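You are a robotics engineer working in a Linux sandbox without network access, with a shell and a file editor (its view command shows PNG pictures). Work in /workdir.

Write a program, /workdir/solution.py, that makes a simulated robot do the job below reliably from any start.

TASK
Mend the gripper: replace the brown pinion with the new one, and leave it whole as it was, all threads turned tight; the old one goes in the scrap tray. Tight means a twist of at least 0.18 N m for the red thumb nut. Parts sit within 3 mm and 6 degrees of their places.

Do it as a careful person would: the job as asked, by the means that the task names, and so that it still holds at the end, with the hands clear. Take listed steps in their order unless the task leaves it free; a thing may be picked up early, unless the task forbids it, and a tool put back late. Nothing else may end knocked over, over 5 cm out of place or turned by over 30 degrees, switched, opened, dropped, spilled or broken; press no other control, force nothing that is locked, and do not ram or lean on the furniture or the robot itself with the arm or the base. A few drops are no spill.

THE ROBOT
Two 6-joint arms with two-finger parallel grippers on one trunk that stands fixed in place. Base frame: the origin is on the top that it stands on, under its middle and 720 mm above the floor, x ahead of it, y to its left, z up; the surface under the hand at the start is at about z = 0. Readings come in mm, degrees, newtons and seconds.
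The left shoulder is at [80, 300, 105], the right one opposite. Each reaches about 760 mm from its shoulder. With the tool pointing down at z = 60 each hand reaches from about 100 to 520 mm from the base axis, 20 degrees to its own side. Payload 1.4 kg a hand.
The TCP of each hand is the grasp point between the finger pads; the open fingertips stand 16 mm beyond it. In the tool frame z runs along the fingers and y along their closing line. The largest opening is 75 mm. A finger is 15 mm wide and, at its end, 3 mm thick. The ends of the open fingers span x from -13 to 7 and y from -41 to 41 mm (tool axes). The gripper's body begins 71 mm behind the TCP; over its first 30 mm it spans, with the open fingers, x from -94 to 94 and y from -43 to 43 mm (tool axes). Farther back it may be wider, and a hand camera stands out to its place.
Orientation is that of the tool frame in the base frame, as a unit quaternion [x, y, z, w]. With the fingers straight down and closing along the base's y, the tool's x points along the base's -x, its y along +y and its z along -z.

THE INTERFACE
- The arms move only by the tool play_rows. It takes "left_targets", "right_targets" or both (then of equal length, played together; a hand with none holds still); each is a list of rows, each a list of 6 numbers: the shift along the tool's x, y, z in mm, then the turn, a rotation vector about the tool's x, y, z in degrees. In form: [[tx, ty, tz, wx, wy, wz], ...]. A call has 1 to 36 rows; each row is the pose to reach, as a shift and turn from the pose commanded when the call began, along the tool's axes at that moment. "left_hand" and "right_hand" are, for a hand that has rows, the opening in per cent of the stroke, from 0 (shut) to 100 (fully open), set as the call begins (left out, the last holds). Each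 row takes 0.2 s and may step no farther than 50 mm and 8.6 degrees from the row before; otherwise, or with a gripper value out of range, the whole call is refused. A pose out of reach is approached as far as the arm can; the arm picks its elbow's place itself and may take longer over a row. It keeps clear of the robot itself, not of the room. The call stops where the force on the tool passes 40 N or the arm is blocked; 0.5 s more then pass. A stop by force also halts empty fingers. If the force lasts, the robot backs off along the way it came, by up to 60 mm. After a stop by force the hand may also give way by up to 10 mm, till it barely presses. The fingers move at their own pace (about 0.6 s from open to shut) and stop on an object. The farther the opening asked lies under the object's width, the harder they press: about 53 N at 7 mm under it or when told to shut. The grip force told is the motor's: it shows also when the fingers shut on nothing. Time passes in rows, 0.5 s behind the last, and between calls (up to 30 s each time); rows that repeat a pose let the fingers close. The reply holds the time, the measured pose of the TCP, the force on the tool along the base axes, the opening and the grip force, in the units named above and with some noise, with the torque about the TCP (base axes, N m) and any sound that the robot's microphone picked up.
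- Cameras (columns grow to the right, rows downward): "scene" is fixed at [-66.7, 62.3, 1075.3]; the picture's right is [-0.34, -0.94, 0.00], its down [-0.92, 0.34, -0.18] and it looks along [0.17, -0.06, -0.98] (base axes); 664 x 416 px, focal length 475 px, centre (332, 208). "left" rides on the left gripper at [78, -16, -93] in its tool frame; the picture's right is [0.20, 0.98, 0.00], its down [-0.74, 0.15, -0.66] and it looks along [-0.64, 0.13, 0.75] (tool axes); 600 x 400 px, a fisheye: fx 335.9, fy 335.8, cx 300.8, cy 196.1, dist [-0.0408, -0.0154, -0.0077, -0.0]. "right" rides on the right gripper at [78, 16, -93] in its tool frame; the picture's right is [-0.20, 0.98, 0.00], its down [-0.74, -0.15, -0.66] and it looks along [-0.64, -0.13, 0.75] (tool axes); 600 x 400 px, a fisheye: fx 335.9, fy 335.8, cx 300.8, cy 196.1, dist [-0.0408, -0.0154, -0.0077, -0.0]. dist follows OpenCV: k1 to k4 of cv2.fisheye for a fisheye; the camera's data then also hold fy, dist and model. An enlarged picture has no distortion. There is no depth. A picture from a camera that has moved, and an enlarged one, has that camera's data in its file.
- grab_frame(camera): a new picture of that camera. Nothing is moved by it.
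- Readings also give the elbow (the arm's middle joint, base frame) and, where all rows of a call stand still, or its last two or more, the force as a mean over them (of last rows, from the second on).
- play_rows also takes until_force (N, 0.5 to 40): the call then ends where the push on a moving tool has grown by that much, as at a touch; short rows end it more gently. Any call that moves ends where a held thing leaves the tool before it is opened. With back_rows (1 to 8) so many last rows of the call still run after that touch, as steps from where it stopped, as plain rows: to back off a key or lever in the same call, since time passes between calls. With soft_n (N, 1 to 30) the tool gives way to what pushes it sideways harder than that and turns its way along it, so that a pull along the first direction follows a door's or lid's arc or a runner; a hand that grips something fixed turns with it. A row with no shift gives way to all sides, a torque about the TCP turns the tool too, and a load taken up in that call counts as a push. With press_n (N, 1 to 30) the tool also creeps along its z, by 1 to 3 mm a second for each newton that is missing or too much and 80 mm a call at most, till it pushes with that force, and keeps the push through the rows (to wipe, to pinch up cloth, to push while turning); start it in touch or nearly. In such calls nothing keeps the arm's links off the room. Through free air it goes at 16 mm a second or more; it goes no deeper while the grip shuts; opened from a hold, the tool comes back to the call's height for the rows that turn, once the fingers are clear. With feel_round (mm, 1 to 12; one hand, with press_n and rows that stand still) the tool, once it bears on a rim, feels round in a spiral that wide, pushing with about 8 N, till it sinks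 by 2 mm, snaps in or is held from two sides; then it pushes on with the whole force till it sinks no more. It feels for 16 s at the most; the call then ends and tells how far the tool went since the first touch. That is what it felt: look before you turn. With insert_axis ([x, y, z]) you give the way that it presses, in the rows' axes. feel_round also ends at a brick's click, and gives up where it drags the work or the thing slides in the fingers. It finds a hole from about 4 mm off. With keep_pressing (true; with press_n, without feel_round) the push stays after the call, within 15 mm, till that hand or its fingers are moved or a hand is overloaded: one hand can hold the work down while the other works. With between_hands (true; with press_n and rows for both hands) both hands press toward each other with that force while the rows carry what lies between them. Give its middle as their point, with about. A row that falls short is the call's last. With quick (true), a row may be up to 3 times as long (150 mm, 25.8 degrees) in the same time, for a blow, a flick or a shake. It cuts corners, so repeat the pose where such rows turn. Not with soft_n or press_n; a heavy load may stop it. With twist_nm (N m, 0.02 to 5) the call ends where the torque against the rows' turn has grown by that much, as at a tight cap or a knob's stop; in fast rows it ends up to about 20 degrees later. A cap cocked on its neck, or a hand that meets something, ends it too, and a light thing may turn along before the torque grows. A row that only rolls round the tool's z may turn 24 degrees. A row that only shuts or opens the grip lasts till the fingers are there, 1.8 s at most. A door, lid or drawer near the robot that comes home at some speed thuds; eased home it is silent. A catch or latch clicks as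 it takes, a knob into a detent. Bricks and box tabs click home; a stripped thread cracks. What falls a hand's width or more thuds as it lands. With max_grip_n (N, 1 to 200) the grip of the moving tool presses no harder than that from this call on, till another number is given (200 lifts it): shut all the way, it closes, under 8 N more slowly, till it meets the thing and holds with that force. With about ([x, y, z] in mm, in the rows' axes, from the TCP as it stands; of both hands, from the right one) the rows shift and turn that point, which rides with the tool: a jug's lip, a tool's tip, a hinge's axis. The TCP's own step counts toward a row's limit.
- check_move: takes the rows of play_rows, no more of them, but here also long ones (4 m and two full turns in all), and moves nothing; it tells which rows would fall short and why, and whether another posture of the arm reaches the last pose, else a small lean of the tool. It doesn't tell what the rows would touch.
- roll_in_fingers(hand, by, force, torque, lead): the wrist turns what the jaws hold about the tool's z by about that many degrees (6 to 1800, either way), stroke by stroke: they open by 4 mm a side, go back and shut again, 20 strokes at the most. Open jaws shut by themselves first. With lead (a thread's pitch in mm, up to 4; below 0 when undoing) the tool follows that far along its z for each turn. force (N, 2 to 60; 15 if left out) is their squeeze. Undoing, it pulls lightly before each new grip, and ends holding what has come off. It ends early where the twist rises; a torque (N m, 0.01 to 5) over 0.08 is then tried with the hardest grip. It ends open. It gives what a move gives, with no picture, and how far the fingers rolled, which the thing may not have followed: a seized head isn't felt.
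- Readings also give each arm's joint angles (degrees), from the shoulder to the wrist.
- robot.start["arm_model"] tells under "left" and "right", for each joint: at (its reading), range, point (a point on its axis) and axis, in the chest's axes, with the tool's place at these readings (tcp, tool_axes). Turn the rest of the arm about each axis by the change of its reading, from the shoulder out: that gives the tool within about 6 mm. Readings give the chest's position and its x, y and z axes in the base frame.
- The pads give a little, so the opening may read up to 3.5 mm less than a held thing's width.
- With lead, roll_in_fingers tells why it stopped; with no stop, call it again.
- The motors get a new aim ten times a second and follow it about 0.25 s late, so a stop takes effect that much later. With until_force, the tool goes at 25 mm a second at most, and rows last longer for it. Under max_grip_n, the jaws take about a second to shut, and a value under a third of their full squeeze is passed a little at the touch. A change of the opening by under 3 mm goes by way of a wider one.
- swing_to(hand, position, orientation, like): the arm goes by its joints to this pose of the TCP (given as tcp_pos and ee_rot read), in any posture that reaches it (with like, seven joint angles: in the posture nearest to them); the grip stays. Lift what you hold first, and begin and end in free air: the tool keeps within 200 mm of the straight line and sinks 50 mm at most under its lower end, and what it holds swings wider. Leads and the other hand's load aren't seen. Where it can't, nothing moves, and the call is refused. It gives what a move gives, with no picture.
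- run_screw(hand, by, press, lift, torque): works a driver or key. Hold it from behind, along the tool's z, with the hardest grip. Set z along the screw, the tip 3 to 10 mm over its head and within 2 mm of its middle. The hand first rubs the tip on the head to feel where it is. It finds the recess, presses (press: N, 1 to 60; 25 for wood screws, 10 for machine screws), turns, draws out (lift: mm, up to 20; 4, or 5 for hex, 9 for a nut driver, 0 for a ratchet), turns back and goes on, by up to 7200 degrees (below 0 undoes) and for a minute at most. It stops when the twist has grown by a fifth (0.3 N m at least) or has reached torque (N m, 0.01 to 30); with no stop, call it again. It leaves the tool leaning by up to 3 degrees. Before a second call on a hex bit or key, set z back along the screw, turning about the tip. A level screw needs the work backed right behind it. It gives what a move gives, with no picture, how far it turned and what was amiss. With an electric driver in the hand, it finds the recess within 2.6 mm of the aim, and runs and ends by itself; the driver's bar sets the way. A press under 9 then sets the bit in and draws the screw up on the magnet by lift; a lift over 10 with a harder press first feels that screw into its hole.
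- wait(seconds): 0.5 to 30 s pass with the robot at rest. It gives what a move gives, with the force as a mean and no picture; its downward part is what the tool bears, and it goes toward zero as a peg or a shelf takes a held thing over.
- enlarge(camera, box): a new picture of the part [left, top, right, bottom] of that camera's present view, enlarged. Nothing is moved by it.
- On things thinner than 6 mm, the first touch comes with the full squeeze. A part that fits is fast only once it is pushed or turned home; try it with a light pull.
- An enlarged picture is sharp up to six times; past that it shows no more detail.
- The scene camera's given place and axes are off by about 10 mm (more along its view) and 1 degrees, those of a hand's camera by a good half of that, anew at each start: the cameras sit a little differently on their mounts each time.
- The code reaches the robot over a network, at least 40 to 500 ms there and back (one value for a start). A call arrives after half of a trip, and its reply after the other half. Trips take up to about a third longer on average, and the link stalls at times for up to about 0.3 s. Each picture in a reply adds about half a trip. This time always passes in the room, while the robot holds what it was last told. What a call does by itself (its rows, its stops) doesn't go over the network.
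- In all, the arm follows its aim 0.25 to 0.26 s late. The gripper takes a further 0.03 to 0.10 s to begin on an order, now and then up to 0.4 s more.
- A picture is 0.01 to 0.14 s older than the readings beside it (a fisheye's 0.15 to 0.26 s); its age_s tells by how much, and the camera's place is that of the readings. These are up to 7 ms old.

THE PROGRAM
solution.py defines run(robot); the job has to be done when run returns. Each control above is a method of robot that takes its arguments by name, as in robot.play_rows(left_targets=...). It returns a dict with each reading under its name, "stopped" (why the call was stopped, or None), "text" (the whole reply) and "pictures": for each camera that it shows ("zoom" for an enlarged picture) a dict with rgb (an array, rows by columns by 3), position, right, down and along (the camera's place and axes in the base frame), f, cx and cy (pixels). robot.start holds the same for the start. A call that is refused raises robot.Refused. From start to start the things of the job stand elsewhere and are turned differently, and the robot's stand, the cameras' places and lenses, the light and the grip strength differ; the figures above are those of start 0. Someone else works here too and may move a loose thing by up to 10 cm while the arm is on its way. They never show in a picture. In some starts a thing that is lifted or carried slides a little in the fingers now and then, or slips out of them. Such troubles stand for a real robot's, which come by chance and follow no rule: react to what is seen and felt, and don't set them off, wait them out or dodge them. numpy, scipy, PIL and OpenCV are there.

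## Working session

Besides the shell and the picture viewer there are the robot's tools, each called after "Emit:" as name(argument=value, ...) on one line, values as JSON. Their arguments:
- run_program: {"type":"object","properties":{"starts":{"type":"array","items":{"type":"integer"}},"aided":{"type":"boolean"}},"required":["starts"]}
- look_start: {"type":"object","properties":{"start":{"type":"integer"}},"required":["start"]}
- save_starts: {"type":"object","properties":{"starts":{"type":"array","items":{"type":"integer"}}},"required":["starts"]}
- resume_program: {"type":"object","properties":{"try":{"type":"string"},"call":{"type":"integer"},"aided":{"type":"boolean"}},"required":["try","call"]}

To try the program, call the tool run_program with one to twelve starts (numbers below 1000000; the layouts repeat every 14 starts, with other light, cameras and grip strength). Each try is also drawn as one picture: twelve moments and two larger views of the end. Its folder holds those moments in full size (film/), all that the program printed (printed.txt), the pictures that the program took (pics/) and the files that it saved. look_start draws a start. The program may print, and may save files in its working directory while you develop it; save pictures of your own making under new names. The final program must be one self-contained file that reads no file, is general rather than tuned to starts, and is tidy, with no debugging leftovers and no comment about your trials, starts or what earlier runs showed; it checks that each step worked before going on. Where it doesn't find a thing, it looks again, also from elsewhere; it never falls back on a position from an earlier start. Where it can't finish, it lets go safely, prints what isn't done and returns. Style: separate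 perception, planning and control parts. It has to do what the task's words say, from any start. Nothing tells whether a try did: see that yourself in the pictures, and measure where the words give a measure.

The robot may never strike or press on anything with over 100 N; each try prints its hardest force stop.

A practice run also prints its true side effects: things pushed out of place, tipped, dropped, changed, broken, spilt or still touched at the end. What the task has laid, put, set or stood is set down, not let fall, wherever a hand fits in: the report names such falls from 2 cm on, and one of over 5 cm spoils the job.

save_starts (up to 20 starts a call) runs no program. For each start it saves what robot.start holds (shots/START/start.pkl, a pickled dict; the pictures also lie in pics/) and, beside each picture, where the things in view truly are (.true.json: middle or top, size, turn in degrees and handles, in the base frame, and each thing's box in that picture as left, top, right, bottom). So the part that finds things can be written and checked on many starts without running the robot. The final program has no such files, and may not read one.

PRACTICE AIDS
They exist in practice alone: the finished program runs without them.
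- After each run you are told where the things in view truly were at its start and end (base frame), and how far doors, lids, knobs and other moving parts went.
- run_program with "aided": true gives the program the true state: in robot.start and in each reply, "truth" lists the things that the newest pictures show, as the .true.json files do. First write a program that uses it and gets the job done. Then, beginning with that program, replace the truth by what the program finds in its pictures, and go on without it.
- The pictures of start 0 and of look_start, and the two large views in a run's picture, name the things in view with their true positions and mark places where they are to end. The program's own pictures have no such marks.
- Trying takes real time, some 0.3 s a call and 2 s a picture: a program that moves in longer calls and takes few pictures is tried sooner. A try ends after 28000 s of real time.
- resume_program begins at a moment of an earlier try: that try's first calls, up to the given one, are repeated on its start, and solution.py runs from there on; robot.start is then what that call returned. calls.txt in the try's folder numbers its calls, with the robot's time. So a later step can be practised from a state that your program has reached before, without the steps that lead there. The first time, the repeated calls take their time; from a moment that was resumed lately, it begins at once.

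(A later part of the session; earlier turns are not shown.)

```bash
cd /workdir && cat src/a_geometry.py src/b_parts.py src/c_view.py
```

```text
"""Mend the rack-and-pinion gripper: swap its brown pinion for the new one.

Lengths are in mm and angles in degrees; poses are 4x4 matrices.
"""
import cv2
import numpy as np
from scipy.optimize import least_squares
from scipy.spatial import ConvexHull
from scipy.spatial.transform import Rotation


# =============================================================================
# Geometry
# =============================================================================

def pose(position=(0, 0, 0), turn=(0, 0, 0)):
    """Pose from a position and a rotation vector."""
    matrix = np.eye(4)
    matrix[:3, :3] = Rotation.from_rotvec(np.array(turn, float), degrees=True).as_matrix()
    matrix[:3, 3] = position
    return matrix


def flat(x=0.0, y=0.0, z=0.0, yaw=0.0):
    """Level pose."""
    return pose((x, y, z), (0, 0, yaw))


def inverse(matrix):
    result = np.eye(4)
    result[:3, :3] = matrix[:3, :3].T
    result[:3, 3] = -matrix[:3, :3].T @ matrix[:3, 3]
    return result


def apply(matrix, points):
    return np.asarray(points, float) @ matrix[:3, :3].T + matrix[:3, 3]


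def six(matrix):
    """Position and rotation vector of a pose, as six numbers."""
    return np.r_[matrix[:3, 3], Rotation.from_matrix(matrix[:3, :3]).as_rotvec(degrees=True)]


def unsix(numbers):
    return pose(numbers[:3], numbers[3:])


def yaw_of(matrix):
    return float(np.degrees(np.arctan2(matrix[1, 0], matrix[0, 0])))


def tilt_of(matrix):
    return float(np.degrees(np.arccos(np.clip(matrix[2, 2], -1, 1))))


def wrap(angle, period=360.0):
    return (angle + period / 2) % period - period / 2


def unit(vectors):
    return vectors / np.maximum(np.linalg.norm(vectors, axis=-1, keepdims=True), 1e-9)


def rectangle(x0, x1, y0, y1):
    return np.array([[x0, y0], [x1, y0], [x1, y1], [x0, y1]], float)


def circle(radius, x=0.0, y=0.0, count=24):
    angles = np.arange(count) * 2 * np.pi / count
    return np.c_[x + radius * np.cos(angles), y + radius * np.sin(angles)]


def rounded(half_x, half_y, radius):
    points = []
    for quarter, (sx, sy) in enumerate(((1, 1), (-1, 1), (-1, -1), (1, -1))):
        angles = np.radians(quarter * 90 + np.linspace(0, 90, 6))
        points.append(np.c_[sx * (half_x - radius) + radius * np.cos(angles),
                            sy * (half_y - radius) + radius * np.sin(angles)])
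    return np.vstack(points)


def at_height(outline, z):
    return np.c_[outline, np.full(len(outline), float(z))]


class Shape:
    """The edges of a part, to be found in pictures, and convex solids that hide what is behind."""

    def __init__(self):
        self.edges = np.zeros((0, 4, 3))    # both ends, then the normals of the two faces
        self.sharp = np.zeros(0, bool)      # an edge that isn't sharp shows only as a silhouette
        self.solids = []
        self.corners = np.zeros((0, 3))

    def add_edges(self, start, end, first, second, sharp=True):
        edges = np.stack(np.broadcast_arrays(start, end, first, second), axis=1)
        self.edges = np.concatenate([self.edges, edges])
        self.sharp = np.r_[self.sharp, np.broadcast_to(sharp, len(edges))]

    def add_solid(self, points):
        self.solids.append(np.unique(ConvexHull(points).equations.round(6), axis=0))
        self.corners = np.vstack([self.corners, points])

    def add_loft(self, lower, upper, rims="lu", sides=True, solid=True):
        """The body between two rings, which run anticlockwise as seen from beyond the upper one."""
        lower, upper = np.asarray(lower, float), np.asarray(upper, float)
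        next_lower, next_upper = np.roll(lower, -1, 0), np.roll(upper, -1, 0)
        walls = unit(np.cross(next_upper - lower, upper - next_lower))
        axis = unit(np.cross(upper - upper.mean(0), next_upper - upper.mean(0)).sum(0))
        axis = axis * np.sign(axis @ (upper.mean(0) - lower.mean(0)))
        if "l" in rims:
            self.add_edges(lower, next_lower, walls, -axis)
        if "u" in rims:
            self.add_edges(upper, next_upper, walls, axis)
        if sides:
            before = np.roll(walls, 1, 0)
            self.add_edges(lower, upper, walls, before, (walls * before).sum(1) < 0.6)
        if solid:
            self.add_solid(np.vstack([lower, upper]))

    def add_prism(self, outline, z0, z1, **options):
        self.add_loft(at_height(outline, z0), at_height(outline, z1), **options)

    def add_box(self, x0, x1, y0, y1, z0, z1, **options):
        self.add_prism(rectangle(min(x0, x1), max(x0, x1), min(y0, y1), max(y0, y1)), z0, z1, **options)

    def add_block(self, x0, x1, y0, y1, z0, z1):
        """A box that hides things and has no edges of its own."""
        self.add_box(x0, x1, y0, y1, z0, z1, rims="", sides=False)

    def add_rim(self, outline, z):
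        """The rim of a hole in a face that looks up."""
        ring = at_height(outline, z)
        up = np.array([0.0, 0.0, 1.0])
        self.add_edges(ring, np.roll(ring, -1, 0), up, up)

    def placed(self, matrix):
        turn = matrix[:3, :3]
        result = Shape()
        result.edges = self.edges @ turn.T
        result.edges[:, :2] += matrix[:3, 3]
        result.sharp = self.sharp
        back = inverse(matrix)
        result.solids = [planes @ back for planes in self.solids]
        result.corners = apply(matrix, self.corners)
        return result

    def __add__(self, other):
        result = Shape()
        result.edges = np.concatenate([self.edges, other.edges])
        result.sharp = np.r_[self.sharp, other.sharp]
        result.solids = self.solids + other.solids
        result.corners = np.vstack([self.corners, other.corners])
        return result

    def samples(self, eye, spacing):
        """Edge numbers and places along them, for the edges that may show from the eye."""
        start, end, first, second = self.edges.transpose(1, 0, 2)
        sight = unit(eye - (start + end) / 2)
        facing_a, facing_b = (first * sight).sum(1) > 0, (second * sight).sum(1) > 0
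        shown = np.flatnonzero(np.where(self.sharp, facing_a | facing_b, facing_a != facing_b))
        lengths = np.linalg.norm(np.cross(end - start, sight), axis=1)[shown] / spacing
        marks = np.r_[0, np.cumsum(lengths)]
        spots = np.arange(0.5, marks[-1])
        index = np.searchsorted(marks, spots) - 1
        return shown[index], (spots - marks[index]) / lengths[index]

    def points(self, index, share):
        start, end = self.edges[index, 0], self.edges[index, 1]
        return start + (end - start) * share[:, None], unit(end - start)

    def hides(self, eye, points, grow=-0.15):
        """Which points lie behind or inside the solids, as seen from the eye."""
        if not self.solids or not len(points):
            return np.zeros(len(points), bool)
        planes = np.vstack(self.solids)
        first = np.cumsum([0] + [len(solid) for solid in self.solids[:-1]])
        slope = (points - eye) @ planes[:, :3].T
        slope[np.abs(slope) < 1e-9] = 1e-9
        crossing = (grow - planes[:, :3] @ eye - planes[:, 3]) / slope
        enter = np.maximum.reduceat(np.where(slope < 0, crossing, 0.0), first, axis=1)
        leave = np.minimum.reduceat(np.where(slope > 0, crossing, 1.0), first, axis=1)
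        return (enter < leave).any(1)
from a_geometry import *  # DEV


# =============================================================================
# The parts. The gripper's frame has its origin on the bench under the pinion, x toward a stud.
# =============================================================================

FLOOR = 28.0
SHAFT_TOP = 37.7
RIM = 44.7
STUD_X = 58.0
STUD_TOP = 60.9
PINION_HEIGHT = 9.6
JAW_HEIGHT = 47.5
COVER_TOP = 53.0
NUT_HEIGHT = 32.0
FINGERTIP = 14.4


def finger_shape(opening):
    """The robot's two fingers, in the tool frame."""
    shape = Shape()
    sections = (((-5.95, 0.13, 14.4), (5.6, 0.13, 14.4), (5.6, 2.9, 14.4), (-5.95, 2.2, 14.4)),
                ((-22.5, 0.36, -5), (5.7, 1.49, -12.6), (5.7, 7.66, -12.6), (-22.5, 4, -5)),
                ((-50.8, 2.39, -36), (5.9, 2.96, -42), (5.9, 19.8, -42), (-50.8, 8, -36)))
    for side in (1, -1):
        rings = [((np.array(ring) + (0, opening / 2, 0)) * (1, side, 1))[::side] for ring in sections]
        shape.add_loft(rings[1], rings[0], rims="u")
        shape.add_loft(rings[2], rings[1], rims="")
    shape.sharp[:] = False
    return shape


def nut_shape():
    shape = Shape()
    angles = np.arange(48) * 2 * np.pi / 48
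    radius = 12.15 + 0.74 * np.cos(8 * angles)
    shape.add_prism(np.c_[radius * np.cos(angles), radius * np.sin(angles)], 21.7, NUT_HEIGHT, solid=False)
    shape.add_prism(circle(11.9, count=12), 21.7, NUT_HEIGHT, rims="", sides=False)
    shape.add_rim(circle(3.24), NUT_HEIGHT)
    shape.add_prism(circle(7.27), 0, 21.7, rims="l")
    return shape


def cover_shape():
    shape = Shape()
    shape.add_prism(rounded(69.04, 29.09, 5.35), 46.1, COVER_TOP)
    shape.add_rim(rectangle(-41.15, 41.15, -10.23, 10.23), COVER_TOP)
    for side in (1, -1):
        shape.add_box(-37.7, 37.7, side * 18, side * 21.93, COVER_TOP, 61.7, rims="u")
    return shape


def body_shape():
    shape = Shape()
    shape.add_box(-70, 70, -32, 32, 22.9, RIM, solid=False)
    shape.add_block(-70, 70, -31.5, 31.5, 23.4, FLOOR)
    shape.add_prism(rounded(48, 27.4, 4), 2, 22.9, rims="l")
    shape.add_rim(rectangle(-41.95, 41.95, -29.7, 29.7), RIM)
    shape.add_rim(rectangle(-40.3, 40.3, -28.3, 28.3), 42.7)
    for side in (1, -1):
        end_wall = ((40.3, FLOOR), (40.3, 42.7), (41.95, RIM), (70, RIM), (70, FLOOR))
        side_wall = ((28.3, FLOOR), (28.3, 42.7), (29.7, RIM), (32, RIM), (32, FLOOR))
        shape.add_solid(np.array([(side * x, y, z) for x, z in end_wall for y in (-32, 32)]))
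        shape.add_solid(np.array([(x, side * y, z) for y, z in side_wall for x in (-45, 45)]))
        shape.add_box(side * 33.3, side * 40.2, -12.1, 12.1, FLOOR, 35.8, rims="u")
        shape.add_prism(circle(3.1, side * STUD_X, count=16), RIM, STUD_TOP - 1, rims="")
        shape.add_prism(circle(2.0, side * STUD_X, count=16), STUD_TOP - 1, STUD_TOP, rims="u", sides=False)
    foot, shoulder, tip = (at_height(rectangle(-half, half, -half, half), z)
                           for half, z in ((4, FLOOR), (4, 35.4), (3.1, SHAFT_TOP)))
    shape.add_loft(foot, shoulder, rims="l")
    shape.add_loft(shoulder, tip)
    return shape


def pinion_shape():
    shape = Shape()
    tooth = np.array([(11.8, -1.89), (15, -1.71), (17.43, -0.65), (17.43, 0.65), (15, 1.71), (11.8, 1.89)])
    teeth = [apply(flat(yaw=30 * i), at_height(tooth, 0))[:, :2] for i in range(12)]
    for outline in teeth + [circle(11.8, count=12)]:
        shape.add_prism(outline, 0, PINION_HEIGHT, rims="", sides=False)
    shape.add_prism(np.vstack(teeth), 0, PINION_HEIGHT, solid=False)
    shape.add_rim(rectangle(-4.23, 4.23, -4.23, 4.23), PINION_HEIGHT)
    return shape


def jaw_shape():
    """A jaw, with the pinion's axis as its origin when it stands fully open."""
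    shape = Shape()
    shape.add_box(-39.5, 15.6, 13.17, 28.2, 9.6, 16.0)
    shape.add_box(-39.5, 15.6, 18, 28.2, 0, 9.6, rims="l")
    shape.add_block(-39.5, -30, 8, 14, 9.8, 16.0)
    foot, knee, top = (at_height(rectangle(x, -30, -6.06, 9.12), z)
                       for x, z in ((-39.5, 9.8), (-39.5, 25), (-34.95, JAW_HEIGHT)))
    shape.add_loft(foot, knee, rims="l")
    shape.add_loft(knee, top, rims="u")
    pad = np.array([(-30, y, z) for y, z in rectangle(-4.94, 8.14, 27.4, 47)])
    shape.add_edges(pad, np.roll(pad, -1, 0), (1.0, 0, 0), (1.0, 0, 0))
    return shape


NUT, COVER, BODY, PINION, JAW = nut_shape(), cover_shape(), body_shape(), pinion_shape(), jaw_shape()
from b_parts import *  # DEV


# =============================================================================
# Perception: pictures and the fitting of shapes to them
# =============================================================================

class View:
    """One picture with its lens. Points are in the camera's own frame."""

    def __init__(self, picture):
        self.rgb = np.ascontiguousarray(picture["rgb"], np.uint8)
        self.size = np.array(self.rgb.shape[1::-1])
        self.focal = np.array([picture["f"], picture.get("fy", picture["f"])], float)
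        self.centre = np.array([picture["cx"], picture["cy"]], float) - 0.5
        self.dist = np.array(picture["dist"], float) if picture.get("model") == "fisheye" else None
        self.given = np.eye(4)
        axes = np.array([picture["right"], picture["down"], picture["along"]], float).T
        self.given[:3, :3] = Rotation.from_matrix(axes).as_matrix()
        self.given[:3, 3] = picture["position"]
        self._slopes, self._edge_maps = {}, {}

    def _bend(self, angle):
        return angle * (1 + sum(k * angle ** (2 * i + 2) for i, k in enumerate(self.dist)))

    def project(self, points):
        points = np.asarray(points, float)
        if self.dist is None:
            plane = points[..., :2] / np.maximum(points[..., 2:], 1e-3)
        else:
            radius = np.maximum(np.linalg.norm(points[..., :2], axis=-1, keepdims=True), 1e-9)
            plane = points[..., :2] / radius * self._bend(np.minimum(np.arctan2(radius, points[..., 2:]), 1.3))
        return plane * self.focal + self.centre

    def rays(self, pixels):
        plane = (np.asarray(pixels, float) - self.centre) / self.focal
        if self.dist is None:
            return unit(np.concatenate([plane, np.ones_like(plane[..., :1])], -1))
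        radius = np.maximum(np.linalg.norm(plane, axis=-1, keepdims=True), 1e-9)
        table = np.linspace(0, 1.3, 400)
        angle = np.interp(radius, self._bend(table), table)
        return np.concatenate([plane / radius * np.sin(angle), np.cos(angle)], -1)

    def contains(self, pixels, margin=0):
        return ((pixels >= margin) & (pixels <= self.size - 1 - margin)).all(-1)

    def slopes(self, blur):
        """Colour gradients along x and y, raised where the picture is dark."""
        if blur not in self._slopes:
            image = cv2.GaussianBlur(self.rgb.astype(np.float32), (0, 0), blur)
            gain = blur / np.sqrt(cv2.blur(image.mean(2), (25, 25)) + 8)[..., None]
            self._slopes[blur] = [cv2.Sobel(image, cv2.CV_32F, 1 - i, i) * gain for i in (0, 1)]
        return self._slopes[blur]

    def edge_maps(self, slack):
        """For eight directions, how clear an edge across that direction lies within slack pixels."""
        if slack not in self._edge_maps:
            along_x, along_y = self.slopes(1.2)
            power = np.stack([((along_x * np.cos(angle) + along_y * np.sin(angle)) ** 2).sum(2)
                              for angle in np.arange(8, dtype=np.float32) * np.float32(np.pi / 8)], 2)
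            most = power.max(2, keepdims=True)
            maps = most / (most + 3.0 ** 2) * (power / (most + 1e-6)) ** 3
            disc = cv2.getStructuringElement(cv2.MORPH_ELLIPSE, (2 * slack + 1, 2 * slack + 1))
            maps = cv2.GaussianBlur(cv2.dilate(maps, disc), (0, 0), 0.6 * slack + 0.3)
            self._edge_maps[slack] = maps - 0.6 * maps.mean(2, keepdims=True)
        return self._edge_maps[slack]

    def edge_strength(self, pixels, normals, blur):
        """Contrast across the normals, averaged over a short stretch of edge; pixels is N x M x 2."""
        along = normals[:, None, ::-1] * (1, -1)
        total = 0
        for shift in (-2.0, 0.0, 2.0):
            spots = (pixels + along * shift).astype(np.float32)
            for slope, part in zip(self.slopes(blur), normals.T):
                total = total + cv2.remap(slope, spots, None, cv2.INTER_LINEAR) * part[:, None, None]
        return np.linalg.norm(total, axis=2) / 3


def visible_edges(view, shape, placed, screen=None, spacing=7.0):
    """Samples of the edges that the view shows of a shape; screen is what stands before it."""
    eye = inverse(placed)[:3, 3]
    scale = view.focal[0] / np.linalg.norm(shape.corners.mean(0) - eye)
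    index, share = shape.samples(eye, spacing / scale)
    points, tangents = shape.points(index, share)
    seen = apply(placed, points)
    keep = view.contains(view.project(seen), 3) & (seen[:, 2] > 5) & ~shape.hides(eye, points)
    if screen is not None:
        keep &= ~screen.hides(np.zeros(3), seen, grow=0.6)
    return index[keep], share[keep], points[keep], tangents[keep]


def edge_normals(view, placed, points, tangents):
    pixels = view.project(apply(placed, points))
    along = unit(view.project(apply(placed, points + 0.1 * tangents)) - pixels)
    return pixels, along[:, ::-1] * (1, -1)


def edge_candidates(view, pixels, normals, reach, blur):
    """Offsets and strengths of the best three picture edges along each normal."""
    steps = np.arange(-np.ceil(reach) - 1, np.ceil(reach) + 2)
    strength = view.edge_strength(pixels[:, None] + normals[:, None] * steps[:, None], normals, blur)
    left, middle, right = strength[:, :-2], strength[:, 1:-1], strength[:, 2:]
    peak = np.where((middle >= left) & (middle > right), middle, 0.0)
    offset = steps[1:-1] + 0.5 * (left - right) / np.minimum(left - 2 * middle + right, -1e-6) * (peak > 0)
    best = np.argsort(-peak, axis=1)[:, :3]
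    return np.take_along_axis(offset, best, 1), np.take_along_axis(peak, best, 1)


def edge_pull(view, pixels, normals, reach, blur):
    """How far along its normal each sample's edge lies, and how much that counts."""
    offset, strength = edge_candidates(view, pixels, normals, reach, blur)
    trust = strength ** 2 / (strength ** 2 + 2.5 ** 2) * np.sqrt(strength / (strength[:, :1] + 1e-6))
    trust = trust * np.clip(1 - (offset / (reach + 0.5)) ** 2, 0, 1) ** 2
    best = np.argmax(trust, axis=1)[:, None]
    return np.take_along_axis(offset, best, 1)[:, 0], np.take_along_axis(trust, best, 1)[:, 0]


class Fit:
    """A shape's pose in the camera's frame, how well its edges were met and how sure the pose is."""

    def __init__(self, placed, score, count, information):
        self.placed, self.score, self.count, self.information = placed, score, count, information


def fit_shape(view, shape, placed, screen=None, spread=(20, 20, 20, 20, 20, 20), prior=None,
              reaches=(10, 7, 5, 3.5, 2.5, 2, 2)):
    """Pull a shape onto the picture's edges. It may stray by about spread (own axes) from prior."""
    prior = placed if prior is None else prior
    stiffness = np.diag(1 / np.asarray(spread, float) ** 2)
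    nudges = [unsix(row * 0.01) for row in np.eye(6)]
    score, count, information = 0.0, 0, np.zeros((6, 6))
    for reach in reaches:
        _, _, points, tangents = visible_edges(view, shape, placed, screen)
        count = len(points)
        if count < 8:
            return Fit(placed, 0.0, count, np.zeros((6, 6)))
        for _ in range(2):
            pixels, normals = edge_normals(view, placed, points, tangents)
            offset, trust = edge_pull(view, pixels, normals, reach, 2.0 if reach > 6 else 1.2)
            jacobian = np.stack([((view.project(apply(placed @ nudge, points)) - pixels) * normals).sum(1)
                                 for nudge in nudges], axis=1) / 0.01
            stray, step = six(inverse(prior) @ placed), np.zeros(6)
            for _ in range(4):
                weight = trust / (1 + ((offset - jacobian @ step) / (0.3 * reach)) ** 2) / (0.75 * reach) ** 2
                information = jacobian.T @ (jacobian * weight[:, None])
                step = np.linalg.solve(information + stiffness, jacobian.T @ (weight * offset) - stiffness @ stray)
            placed = placed @ unsix(step)
        score = float(trust.mean())
    return Fit(placed, score, count, information)


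def search_shape(view, shape, placed, screen, span, yaws, most=4):
    """The likeliest poses of a shape within span of placed, in its own xy plane, at the given turns."""
    pixel = np.linalg.norm(apply(placed, shape.corners.mean(0))) / view.focal[0]
    step = max(span / 11, 3 * pixel)
    marks = np.arange(-np.ceil(span / step), np.ceil(span / step) + 1) * step
    shifts = np.stack(np.meshgrid(marks, marks, [0.0]), -1).reshape(-1, 3)
    maps = view.edge_maps(int(np.clip(round(0.5 * step / pixel), 2, 9)))
    found = []
    for yaw in yaws:
        turned = placed @ flat(yaw=yaw)
        _, _, points, tangents = visible_edges(view, shape, turned, screen)
        if len(points) < 8:
            continue
        every = len(points) // 200 + 1
        points, tangents = points[::every], tangents[::every]
        normals = edge_normals(view, turned, points, tangents)[1]
        direction = np.round(np.arctan2(normals[:, 1], normals[:, 0]) * 8 / np.pi).astype(int) % 8
        pixels = view.project(apply(turned, points) + (shifts @ placed[:3, :3].T)[:, None])
        columns, rows = np.clip(np.round(pixels).astype(int), 0, view.size - 1).transpose(2, 0, 1)
        scores = (maps[rows, columns, direction] * view.contains(pixels)).mean(1)
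        grid = scores.reshape(len(marks), -1).astype(np.float32)
        peaks = np.flatnonzero(grid == cv2.dilate(grid, np.ones((3, 3), np.uint8)))
        found += [(scores[i], *shifts[i, :2], yaw) for i in peaks[np.argsort(-scores[peaks])[:most]]]
    return [placed @ flat(x, y, 0, yaw) for _, x, y, yaw in sorted(found, reverse=True)[:most]]


def locate_shape(view, shape, placed, screen=None, span=6.0, yaws=(0,), spread=(8, 8, 3, 2, 2, 8)):
    """Search for a shape round a pose, and fit it."""
    fits = [fit_shape(view, shape, guess, screen, spread)
            for guess in [placed] + search_shape(view, shape, placed, screen, span, yaws)]
    return max(fits, key=lambda fit: fit.score * min(fit.count / 30, 1))
```

```bash
cd /workdir && cat src/d_kinematics.py src/f_arm.py
```

```text
from c_view import *  # DEV


# =============================================================================
# Perception: where the hand truly is
# =============================================================================

DOWN = np.diag([-1.0, 1.0, -1.0, 1.0])
CAMERA_MOUNT = {"left": unsix([77.5, -15.95, -93.3, -34.4, -27.95, 74.68]),
                "right": unsix([77.55, 15.95, -93.15, -29.5, -36.25, 96.92])}
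FISHEYE_SIZE = np.array([600, 400])


def hand_at(x, y, z, yaw, lean=0.0):
    """The tool pointing down. Its camera looks toward yaw, and lean swings the fingers that way."""
    return flat(x, y, z, yaw) @ pose(turn=(0, -lean, 0)) @ DOWN


def heading_of(tool):
    return yaw_of(tool @ DOWN)


class Chain:
    """The kinematics of one arm, in terms of its six joint readings."""

    def __init__(self, start, side):
        model = start["arm_model"][side]
        chest = np.eye(4)
        chest[:3, :3], chest[:3, 3] = np.array(start["chest axes"]).T, start["chest position"]
        self.used = [i for i, axis in enumerate(model["axis"]) if any(axis)]
        self.rest = np.array(model["at"])[self.used]
        self.limits = np.array(model["range"])[self.used]
        self.points = apply(chest, np.array(model["point"])[self.used])
        self.axes = unit(np.array(model["axis"])[self.used] @ chest[:3, :3].T)
        self.tool = chest @ pose(model["tcp"], Rotation.from_matrix(np.array(model["tool_axes"]).T).as_rotvec(True))
        self.foot = self.points[0, :2]

    def links(self, joints):
        """The tool's pose, and a point on each joint's axis with its direction."""
        turns = Rotation.from_rotvec(self.axes * (joints - self.rest)[:, None], degrees=True).as_matrix()
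        turn, shift = np.eye(3), np.zeros(3)
        points, axes = np.zeros((6, 3)), np.zeros((6, 3))
        for i in range(6):
            points[i], axes[i] = turn @ self.points[i] + shift, turn @ self.axes[i]
            turn = turn @ turns[i]
            shift = points[i] - turn @ self.points[i]
        carrier = np.eye(4)
        carrier[:3, :3], carrier[:3, 3] = turn, shift
        return carrier @ self.tool, points, axes

    def forward(self, joints):
        return self.links(joints)[0]

    def jacobian(self, joints, point=(0, 0, 0)):
        """Shift of a point of the tool, and the tool's turn, per degree of each joint (base axes)."""
        tool, points, axes = self.links(joints)
        return np.vstack([np.radians(np.cross(axes, apply(tool, point) - points)).T, axes.T])

    def bearing(self, position):
        x, y = np.asarray(position)[:2] - self.foot
        return float(np.degrees(np.arctan2(y, x)))

    def solve(self, target, joints=None, forward=None):
        """Joint readings that put the tool at the target, or None; limits are not checked."""
        forward = forward or self.forward
        if joints is None:
            bearing = self.bearing(apply(target, (-44, 0, -150)))
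            roll = wrap(heading_of(target) - bearing)
            joints = np.array([bearing * np.sign(self.axes[0, 2]), 10, 105, 65, 90, roll * np.sign(self.axes[5, 2])])
        for _ in range(25):
            error = difference(target, forward(joints))
            if np.abs(error).max() < 0.005:
                return joints
            jacobian = self.jacobian(joints)
            step = np.linalg.solve(jacobian.T @ jacobian + 1e-4 * np.eye(6), jacobian.T @ error)
            joints = joints + step * min(1.0, 20 / np.abs(step).max())
        return None

    def within_limits(self, joints, margin=2.0):
        return joints is not None and bool(((joints > self.limits[:, 0] + margin)
                                            & (joints < self.limits[:, 1] - margin)).all())


def difference(target, present, point=(0, 0, 0)):
    """Shift of a point, and turn, that lead from one pose to the other (base axes)."""
    turn = Rotation.from_matrix(target[:3, :3] @ present[:3, :3].T).as_rotvec(degrees=True)
    return np.r_[apply(target, point) - apply(present, point), turn]


class Calibration:
    """A Kalman filter for the arm's errors, the camera's mount and the thing that it looks at.

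    Its frame is the base frame, made level with the bench and with z = 0 on it.
    """

    STAND, OFFSET, SAG, PLAY, MOUNT, THING = (slice(0, 3), slice(3, 9), slice(9, 11), 11, slice(12, 18), slice(18, 21))
    UNEXPLAINED = np.array([0.15, 0.15, 0.15, 0.07, 0.07, 0.07])

    def __init__(self, chain, side):
        self.chain, self.side = chain, side
        self.state = np.zeros(21)
        self.state[self.PLAY] = 0.16
        self.covariance = np.diag(np.r_[3, 0.8, 0.8, 0.01, 1, 1.5, 2.5, 3, 2, 0.3, 0.3, 0.04,
                                        7, 7, 7, 0.7, 0.7, 0.7, 1, 1, 1] ** 2)

    def tool(self, joints, play=0.0, state=None):
        """The tool's true pose; play (-1 to 1) is the way that the first joint last turned."""
        state = self.state if state is None else state
        upper_arm = np.sin(np.radians(joints[1]))
        forearm = np.cos(np.radians(joints[1] + joints[2] - 100)) - 1
        angles = joints + state[self.OFFSET]
        angles[1:3] += state[self.SAG] * (upper_arm + 0.6 * forearm, forearm)
        angles[0] -= state[self.PLAY] * play
        height, roll, pitch = state[self.STAND]
        foot = np.r_[self.chain.foot, 0]
        return pose(foot + (0, 0, height), (roll, pitch, 0)) @ pose(-foot) @ self.chain.forward(angles)

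    def mount(self, state=None):
        return unsix((self.state if state is None else state)[self.MOUNT]) @ CAMERA_MOUNT[self.side]

    def _learn(self, mismatch, information):
        """Move the state so that mismatch(state) vanishes, as far as the information warrants."""
        state = self.state
        for _ in range(2):
            value = mismatch(state)
            jacobian = np.stack([mismatch(state + row * 0.01) - value for row in np.eye(len(state))], 1) / 0.01
            gain = np.linalg.solve(np.eye(len(state)) + self.covariance @ jacobian.T @ information @ jacobian,
                                   self.covariance @ jacobian.T @ information)
            state = self.state - gain @ (value + jacobian @ (self.state - state))
        self.state = state
        self.covariance = (np.eye(len(state)) - gain @ jacobian) @ self.covariance

    def _softened(self, information, share=1.0):
        return np.linalg.solve(np.eye(6) + information * (share * self.UNEXPLAINED) ** 2, information)

    def learn_fingers(self, fit):
        self._learn(lambda state: six(inverse(fit.placed) @ inverse(self.mount(state))),
                    self._softened(fit.information, 0.7))

    def learn_thing(self, joints, play, fit, known=None):
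        """Take in the sight of a thing that stands level on the bench, and return its pose.

        With known, the thing is the one seen last and has not been touched since.
        """
        if known is None:
            seen = self.tool(joints, play) @ self.mount() @ fit.placed
            self.state[self.THING] = seen[0, 3], seen[1, 3], yaw_of(seen)
            self.covariance[self.THING, :] = self.covariance[:, self.THING] = 0
            self.covariance[self.THING, self.THING] = np.eye(3) * 30 ** 2

        def mismatch(state):
            x, y, yaw = state[self.THING]
            camera = self.tool(joints, play, state) @ self.mount(state)
            return six(inverse(fit.placed) @ inverse(camera) @ flat(x, y, 0, yaw))

        self._learn(mismatch, self._softened(fit.information))
        x, y, yaw = self.state[self.THING]
        return flat(x, y, 0, yaw)
from d_kinematics import *  # DEV


# =============================================================================
# Control: moving one soft arm
# =============================================================================

class Setback(Exception):
    """A step did not work."""


class Arm:
    """Moves one arm to true poses, making up for the friction that holds each joint short of its aim."""

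    FULL_OPENING = 75.0
    SCATTER = 0.15      # degrees by which a joint's resting place varies

    def __init__(self, robot, side):
        self.robot, self.side = robot, side
        self.chain = Chain(robot.start, side)
        self.calibration = Calibration(self.chain, side)
        self.lens = View(robot.start["pictures"][side])
        self.joints, self.play = self.chain.rest.copy(), 0.0
        self._read(robot.start)
        self.aim = self.joints.copy()
        self.friction = np.array([0.25, 0.5, 0.55, 0.4, 0.35, 0.42])
        self.doubt = np.tile(np.diag([0.4, 0.08]) ** 2, (6, 1, 1))    # per joint: of aim and friction

    # ---- readings

    def _set_joints(self, joints):
        self.play = float(np.clip(self.play + (joints[0] - self.joints[0]) / 0.16, -1, 1))
        self.joints = joints

    def _read(self, reply):
        self.reply = reply
        self.opening = reply[self.side + "_gripper_width"]
        joints = np.array(reply[self.side + "_joint angles"])[self.chain.used]
        read = pose(reply[self.side + "_tcp_pos"], Rotation.from_quat(reply[self.side + "_ee_rot"]).as_rotvec(True))
        weight = np.array([12.0, 12, 12, 20, 20, 20])
        jacobian = self.chain.jacobian(joints) * weight[:, None]
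        error = difference(read, self.chain.forward(joints)) * weight
        self._set_joints(joints + np.linalg.solve(jacobian.T @ jacobian + 900 * np.eye(6), jacobian.T @ error))

    @property
    def tool(self):
        return self.calibration.tool(self.joints, self.play)

    @property
    def camera(self):
        return self.tool @ self.calibration.mount()

    @property
    def force(self):
        return np.array(self.reply.get(self.side + "_mean force", self.reply[self.side + "_force"]))

    def snap(self, points=None):
        """A picture from the hand's camera: whole, or enlarged round the given points."""
        if points is None:
            picture = self.robot.grab_frame(camera=self.side)["pictures"][self.side]
        else:
            pixels = self.lens.project(apply(inverse(self.camera), points))
            low = np.clip(pixels.min(0) - 6, 0, FISHEYE_SIZE - 40)
            high = np.clip(pixels.max(0) + 6, low + 40, FISHEYE_SIZE)
            picture = self.robot.enlarge(camera=self.side, box=[int(v) for v in (*low, *high)])["pictures"]["zoom"]
        view = View(picture)
        joints = self.chain.solve(view.given @ inverse(CAMERA_MOUNT[self.side]), self.joints)
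        if joints is not None:
            self._set_joints(joints)
        return view

    # ---- single calls

    def joints_for(self, target, near=None):
        return self.chain.solve(target, near, self.calibration.tool)

    def call(self, control, **arguments):
        """Run a control that leaves the aim somewhere unknown."""
        self._read(getattr(self.robot, control)(**arguments))
        self._lose_aim()
        return self.reply

    def _lose_aim(self):
        self.aim = self.joints.copy()
        self.doubt[:, 0, 0], self.doubt[:, 0, 1], self.doubt[:, 1, 0] = 1.0, 0.0, 0.0

    def rows_for(self, aims):
        """Rows that lead through the aims, with more put in where a step would be too long."""
        start, rows, last = inverse(self.chain.forward(self.aim)), [], self.aim
        for aim in aims:
            step = difference(self.chain.forward(aim), self.chain.forward(last))
            count = int(max(np.linalg.norm(step[:3]) / 45, np.linalg.norm(step[3:]) / 8)) + 1
            rows += [six(start @ self.chain.forward(last + (aim - last) * (i + 1) / count)) for i in range(count)]
            last = aim
        return np.array(rows).tolist()

    def play_aims(self, aims, opening=None, free=True, **options):
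        """Play the joint aims as rows; free says that the hand touches nothing."""
        arguments = {self.side + "_targets": self.rows_for(aims), **options}
        if opening is not None:
            arguments[self.side + "_hand"] = float(np.clip(100 * opening / self.FULL_OPENING, 0, 100))
        before = self.joints
        self._read(self.robot.play_rows(**arguments))
        self.fell_short = "approached as far as" in self.reply["text"]
        if self.reply["stopped"] or self.fell_short or "press_n" in options or "soft_n" in options:
            self._lose_aim()
            return
        self.aim = np.array(aims[-1], float)
        self.doubt[:, 0, 0] += 0.02 ** 2 + (0.003 * np.abs(self.joints - before).max()) ** 2
        if free:
            self._learn_friction(self.joints - before)

    def _learn_friction(self, moved):
        """A joint that has turned rests short of its aim by its friction, which tells of both."""
        for i in np.flatnonzero(np.abs(moved) > 0.15):
            slope = np.array([1.0, -np.sign(moved[i])])
            gain = self.doubt[i] @ slope / (slope @ self.doubt[i] @ slope + self.SCATTER ** 2)
            surprise = self.joints[i] - slope @ (self.aim[i], self.friction[i])
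            self.aim[i] += gain[0] * surprise
            self.friction[i] += gain[1] * surprise
            self.doubt[i] -= np.outer(gain, slope @ self.doubt[i])

    def grip(self, opening, force=200, rows=4):
        """Set the opening with the arm at rest; force limits the squeeze."""
        self.play_aims([self.aim] * rows, opening, free=False, max_grip_n=force)

    # ---- moves

    def _lead(self, path):
        """Aims that draw the joints along a path, each ahead of its joint by the friction."""
        aims, lead, last = [], self.aim - self.joints, self.joints
        for joints in path:
            step = joints - last
            lead = lead + (self.friction * np.sign(step) - lead) * np.clip(np.abs(step) / 0.08, 0, 1)
            aims.append(joints + lead)
            last = joints
        return aims

    def follow(self, path, opening=None, free=True, **options):
        """Go along a path of joint readings, one row each."""
        for first in range(0, len(path), 18):
            aims = self._lead(path[first:first + 18])
            self.play_aims(aims + aims[-1:], opening, free, **options)
            opening = None
            if self.fell_short:
                raise Setback("a pose was out of reach")
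            if self.reply["stopped"]:
                return False
        return True

    def line(self, target, step=25.0):
        """Joint readings along the straight line to the target."""
        start, path, joints = self.tool, [], self.joints
        change = six(inverse(start) @ target)
        count = int(np.ceil(max(np.linalg.norm(change[:3]) / step, np.linalg.norm(change[3:]) / 6.5, 1)))
        for i in range(1, count + 1):
            joints = self.joints_for(start @ unsix(change * i / count), joints)
            if not self.chain.within_limits(joints, 1.2):
                raise Setback("a pose was out of reach")
            path.append(joints)
        return path

    def move(self, target, step=25.0, **options):
        return self.follow(self.line(target, step), **options)

    def swing(self, goal, **options):
        """Go to joint readings, all joints together."""
        shares = np.linspace(0, 1, 13)
        poses = [self.chain.forward(self.joints + (goal - self.joints) * share) for share in shares]
        steps = np.array([difference(a, b) for a, b in zip(poses, poses[1:])])
        count = int(np.ceil(12 * max(np.linalg.norm(steps[:, :3], axis=1).max() / 32,
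                                     np.linalg.norm(steps[:, 3:], axis=1).max() / 6.5, 0.05)))
        return self.follow([self.joints + (goal - self.joints) * (i + 1) / count for i in range(count)], **options)

    def settle(self, target, point=(0, 0, 0), across=0.4, height=0.8, turn=0.6, tries=8):
        """Nudge few joints at a time till a point of the tool is within these bounds of the target."""
        scale = 1 / np.array([across, across, height, turn, turn, turn])
        for attempt in range(tries + 1):
            error = difference(target, self.tool, point) * scale
            if max(np.linalg.norm(error[:2]), abs(error[2]), np.linalg.norm(error[3:])) < 1:
                return True
            if attempt == tries:
                return False
            step = self._best_nudge(self.chain.jacobian(self.joints, point) * scale[:, None], error)
            slack = np.zeros(6)
            slack[0] = 0.16 * (np.sign(step[0]) - self.play) * (step[0] != 0)
            lead = np.sign(step) * np.maximum(self.friction - 0.08, np.sign(step) * (self.aim - self.joints))
            self.play_aims([self.joints + step + slack + lead] * 2)

    def _best_nudge(self, jacobian, error):
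        """The joint steps that promise the least error, given that every joint that turns adds scatter."""
        best, least = np.zeros(6), np.inf
        for choice in range(1, 64):
            turning = np.array([choice >> i & 1 for i in range(6)], bool)
            part = jacobian[:, turning]
            step = np.linalg.solve(part.T @ part + 0.2 * np.eye(turning.sum()), part.T @ error)
            cost = ((error - part @ step) ** 2).sum() + 0.07 ** 2 * (part ** 2).sum() + 0.2 * step @ step
            if cost < least:
                best, least = np.zeros(6), cost
                best[turning] = step
        return best

    def relax(self):
        """Bring the aims back onto the joints, so that none of them creeps."""
        self.play_aims([self.joints.copy()], free=False)
```

```bash
cd /workdir && cat harness.py exp.py
```

```text
import sys,pickle,time,os
sys.path.insert(0,'/workdir/src')
import numpy as np
np.set_printoptions(precision=2,suppress=True,linewidth=200)
def note(*a):
    with open('log.txt','a') as f: print(*a,file=f)
class Rec:
    """records every call (for offline study) and counts them"""
    def __init__(s,robot,n=0): s._r=robot;s.start=robot.start;s.Refused=robot.Refused;s.n=n;s.last=robot.start;s.truth=robot.start.get('truth');s.seen={}
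    def __getattr__(s,k):
        if k.startswith('_'): raise AttributeError(k)
        f=getattr(s._r,k)
        def g(**a):
            s.n+=1
            r=f(**a);s.last=r
            if 'truth' in r: s.truth=r['truth']
            ex=[x for x in r['text'].split('\n') if not x.startswith(('left_','right_','chest','left joints','right joints','time:','taken')) and 'of its own' not in x]
            if ex or r.get('stopped'): note('   #%d'%s.n,k,r.get('stopped'),ex)
            with open('calls.pkl','ab') as fh: pickle.dump((s.n,k,a,{x:y for x,y in r.items() if x!='pictures'}),fh)
            return r
        return g
    def __getstate__(s): return {'n':s.n}
    def __setstate__(s,d): s.__dict__.update(d)
def thing(truth,name): return [t for t in truth if t['name']==name]
def tstr(truth,names=('gripper body','red thumb nut')):
    return '; '.join(f"{t['name'][:9]} {t['centre']} y{t['yaw']:.0f} t{t['tilt']}" for t in truth or [] if t['name'] in names)
def save(name,obj): pickle.dump(obj,open(name+'.pkl','wb'))
def keep(view,**k):
    view._slopes={};view._edge_maps={}
    with open('views.pkl','ab') as fh: pickle.dump(dict(view=view,**k),fh)
def readall(p):
    out=[]
    with open(p,'rb') as f:
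        while True:
            try:
                out.append(pickle.load(f))
                if isinstance(out[-1],dict) and 'view' in out[-1]: out[-1]['view']._edge_maps={}
            except EOFError: return out
from harness import *
from f_arm import *
from tools import nutinit
WHOLE=BODY+COVER+NUT.placed(flat(58,0,53))+NUT.placed(flat(-58,0,53))
def fingers_cal(a):
    for w in (75,26):
        a.grip(w)
        F=finger_shape(a.opening);v=a.snap(apply(a.tool,F.corners[F.corners[:,2]>-30]*[1,1.2,1]+[8,0,0]))
        T=inverse(a.calibration.mount())
        c=[(0,0,0)] if w<70 else [(x,y,0) for x in(-8,0,8) for y in(-8,0,8)]
        f=max((fit_shape(v,F,T@pose(d),spread=(9,9,9,.7,.7,.7),reaches=(30,20,14,10,7,5,3,2,2)) for d in c),key=lambda f:f.score)
        a.calibration.learn_fingers(f);note('fingers',f.score,a.calibration.state[12:18]);keep(v,T=f.placed,kind='fingers',w=a.opening)
def screen(a): return finger_shape(a.opening).placed(inverse(a.calibration.mount()))
def look(a,shape,B,known=None,first=False,kind='body'):
    v=a.snap(apply(B,shape.corners[shape.corners[:,2]>20]));T=inverse(a.camera)@B
    if first:T=nutinit(v,T)
    f=max((fit_shape(v,shape,T@pose(d),screen(a),reaches=(20,14,10,7,5,3.5,2.5,2,2)) for d in([(0,0,0)]+first*[(0,3,0),(0,-3,0),(3,0,0),(-3,0,0)])),key=lambda f:f.score)
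    keep(v,T=f.placed,kind=kind,w=a.opening,mount=a.calibration.mount(),camera=a.camera,truth=a.robot.truth)
    note('look #%d'%a.robot.n,kind,'%.2f'%f.score,six(inverse(B)@a.camera@f.placed))
    return a.calibration.learn_thing(a.joints,a.play,f,known) if f.score>.55 else B
def begin(robot):
    b=thing(robot.start['truth'],'gripper body')[0];B=flat(b['centre'][0],b['centre'][1],0,b['yaw'])
    a=Arm(robot,'right' if B[1,3]<0 else 'left');az=a.chain.bearing(B[:3,3])
    a.move(hand_at(a.tool[0,3]-40,a.tool[1,3],145,0))
    a.swing(a.joints_for(hand_at(B[0,3],B[1,3],135,az)))
    fingers_cal(a);a.grip(75)
    for k,d in enumerate((0,-50,50)):
        a.swing(a.joints_for(hand_at(B[0,3],B[1,3],125,az+d)))
        B=look(a,WHOLE,B,known=k or None,first=k==0)
    note('cal',a.calibration.state,'fric',a.friction)
    return a,B
def settle(a,T,**k):
    n=a.robot.n;ok=a.settle(T,**k);note('settle',ok,a.robot.n-n,difference(T,a.tool))
def restore(robot,path):
    robot=Rec(robot);o=pickle.load(open('/workdir/runs/'+path,'rb'));a=o[0];robot.n=a.robot.n;a.robot=robot
    return (robot,)+tuple(o)
def state(a,B,tag=''):
    r=a.reply;s=a.side;P=inverse(B)@a.tool
    note(tag,'#%d'%a.robot.n,'p',P[:3,3],'hd %.1f'%heading_of(P),'j6 %.1f'%a.joints[5],'lead',a.aim-a.joints,'F',a.force,'M',np.array(r[s+'_ft_torque']),'w %.1f g %.1f'%(a.opening,r[s+'_gripper_force']))
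def arc(a,N,h1,z0,z1,step=6.0,**k):
    az=a.chain.bearing(N[:3,3]);ha=az+wrap(heading_of(a.tool)-az);n=int(np.ceil(abs(h1-ha)/step));path=[];j=a.joints
    for i in range(1,n+1):
        j=a.joints_for(hand_at(N[0,3],N[1,3],z0+(z1-z0)*i/n,ha+(h1-ha)*i/n),j);path.append(j)
    return a.follow(path,**k)
REST=BODY+COVER+NUT.placed(flat(-58,0,53))
def nutlook(a,B,zn,yaw=0):
        v=a.snap(apply(B,WHOLE.corners[WHOLE.corners[:,2]>20]))
        f=fit_shape(v,REST,inverse(a.camera)@B,screen(a)+NUT.placed(inverse(a.camera)@B@flat(58,0,zn)),reaches=(20,14,10,7,5,3.5,2.5,2,2))
        g=max((fit_shape(v,NUT,f.placed@flat(58,0,zn,y),screen(a),spread=(1,1,3,2,2,20),reaches=(7,5,3,2,2)) for y in(-15,0,15)),key=lambda f:f.score)
        rel=inverse(f.placed)@g.placed;note('NUT %.2f %.2f'%(f.score,g.score),six(rel),'body',six(inverse(B)@a.camera@f.placed),tstr(a.robot.truth))
        return a.camera@f.placed
def go(a,x,y,z,h,**k): return a.move(hand_at(x,y,z,h),**k)
def up(a,dz,step=6,**k):
    T=a.tool.copy();T[2,3]+=dz;return a.move(T,step=step,**k)
def near_heading(a,P,yaw,period):
    az=a.chain.bearing(P[:3,3]);return az+wrap(yaw-az,period)
def unscrew(a,B,sx,shape):
    N=B@flat(58*sx,0,0);az=a.chain.bearing(N[:3,3]);z=92.4
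    go(a,N[0,3],N[1,3],115,az,opening=36);arc(a,N,az-112.5,115,115);go(a,N[0,3],N[1,3],z,az-112.5,step=6)
    for s in range(11):
        if s: a.grip(36);arc(a,N,az-112.5,z,z)
        a.grip(0,force=30,rows=6);arc(a,N,az+(112.5 if s<10 else 0),z,z+.6,free=False);z=min(z+.625,98.4);state(a,B,'roll')
def setdown(a,x,y,z,h):
    "z = tool height at which the held part stands on the bench"
    go(a,x,y,135,h);go(a,x,y,z+12,h);go(a,x,y,z-1.5,h,step=3,free=False);note('down',a.tool[:3,3],a.force)
    a.relax();a.grip(min(a.opening+14,75),force=30);up(a,25);go(a,x,y,135,h)
def orbit(a,P,kind,pts,zz=95,ds=(-100,-55,-10,35,80),off=0):
    az=a.chain.bearing(P[:3,3])
    for d in ds:
        hh=az+d;c=P[:2,3]+off*np.array([np.cos(np.radians(hh)),np.sin(np.radians(hh))])
        a.swing(a.joints_for(hand_at(c[0],c[1],zz,hh)),opening=75)
        keep(a.snap(apply(P,pts)),kind=kind,T=inverse(a.camera)@P,w=a.opening,mount=a.calibration.mount(),camera=a.camera,truth=a.robot.truth)
def shot(a,kind,pts=None,**k): keep(a.snap(pts),kind=kind,w=a.opening,mount=a.calibration.mount(),camera=a.camera,truth=a.robot.truth,**k)
ALL=('gripper body','red thumb nut','slotted cover','yellow jaw','brown pinion','new pinion')
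def cube(x,y,z0,z1): return np.array([[i*x,j*y,k] for i in(-1,1) for j in(-1,1) for k in(z0,z1)])
```

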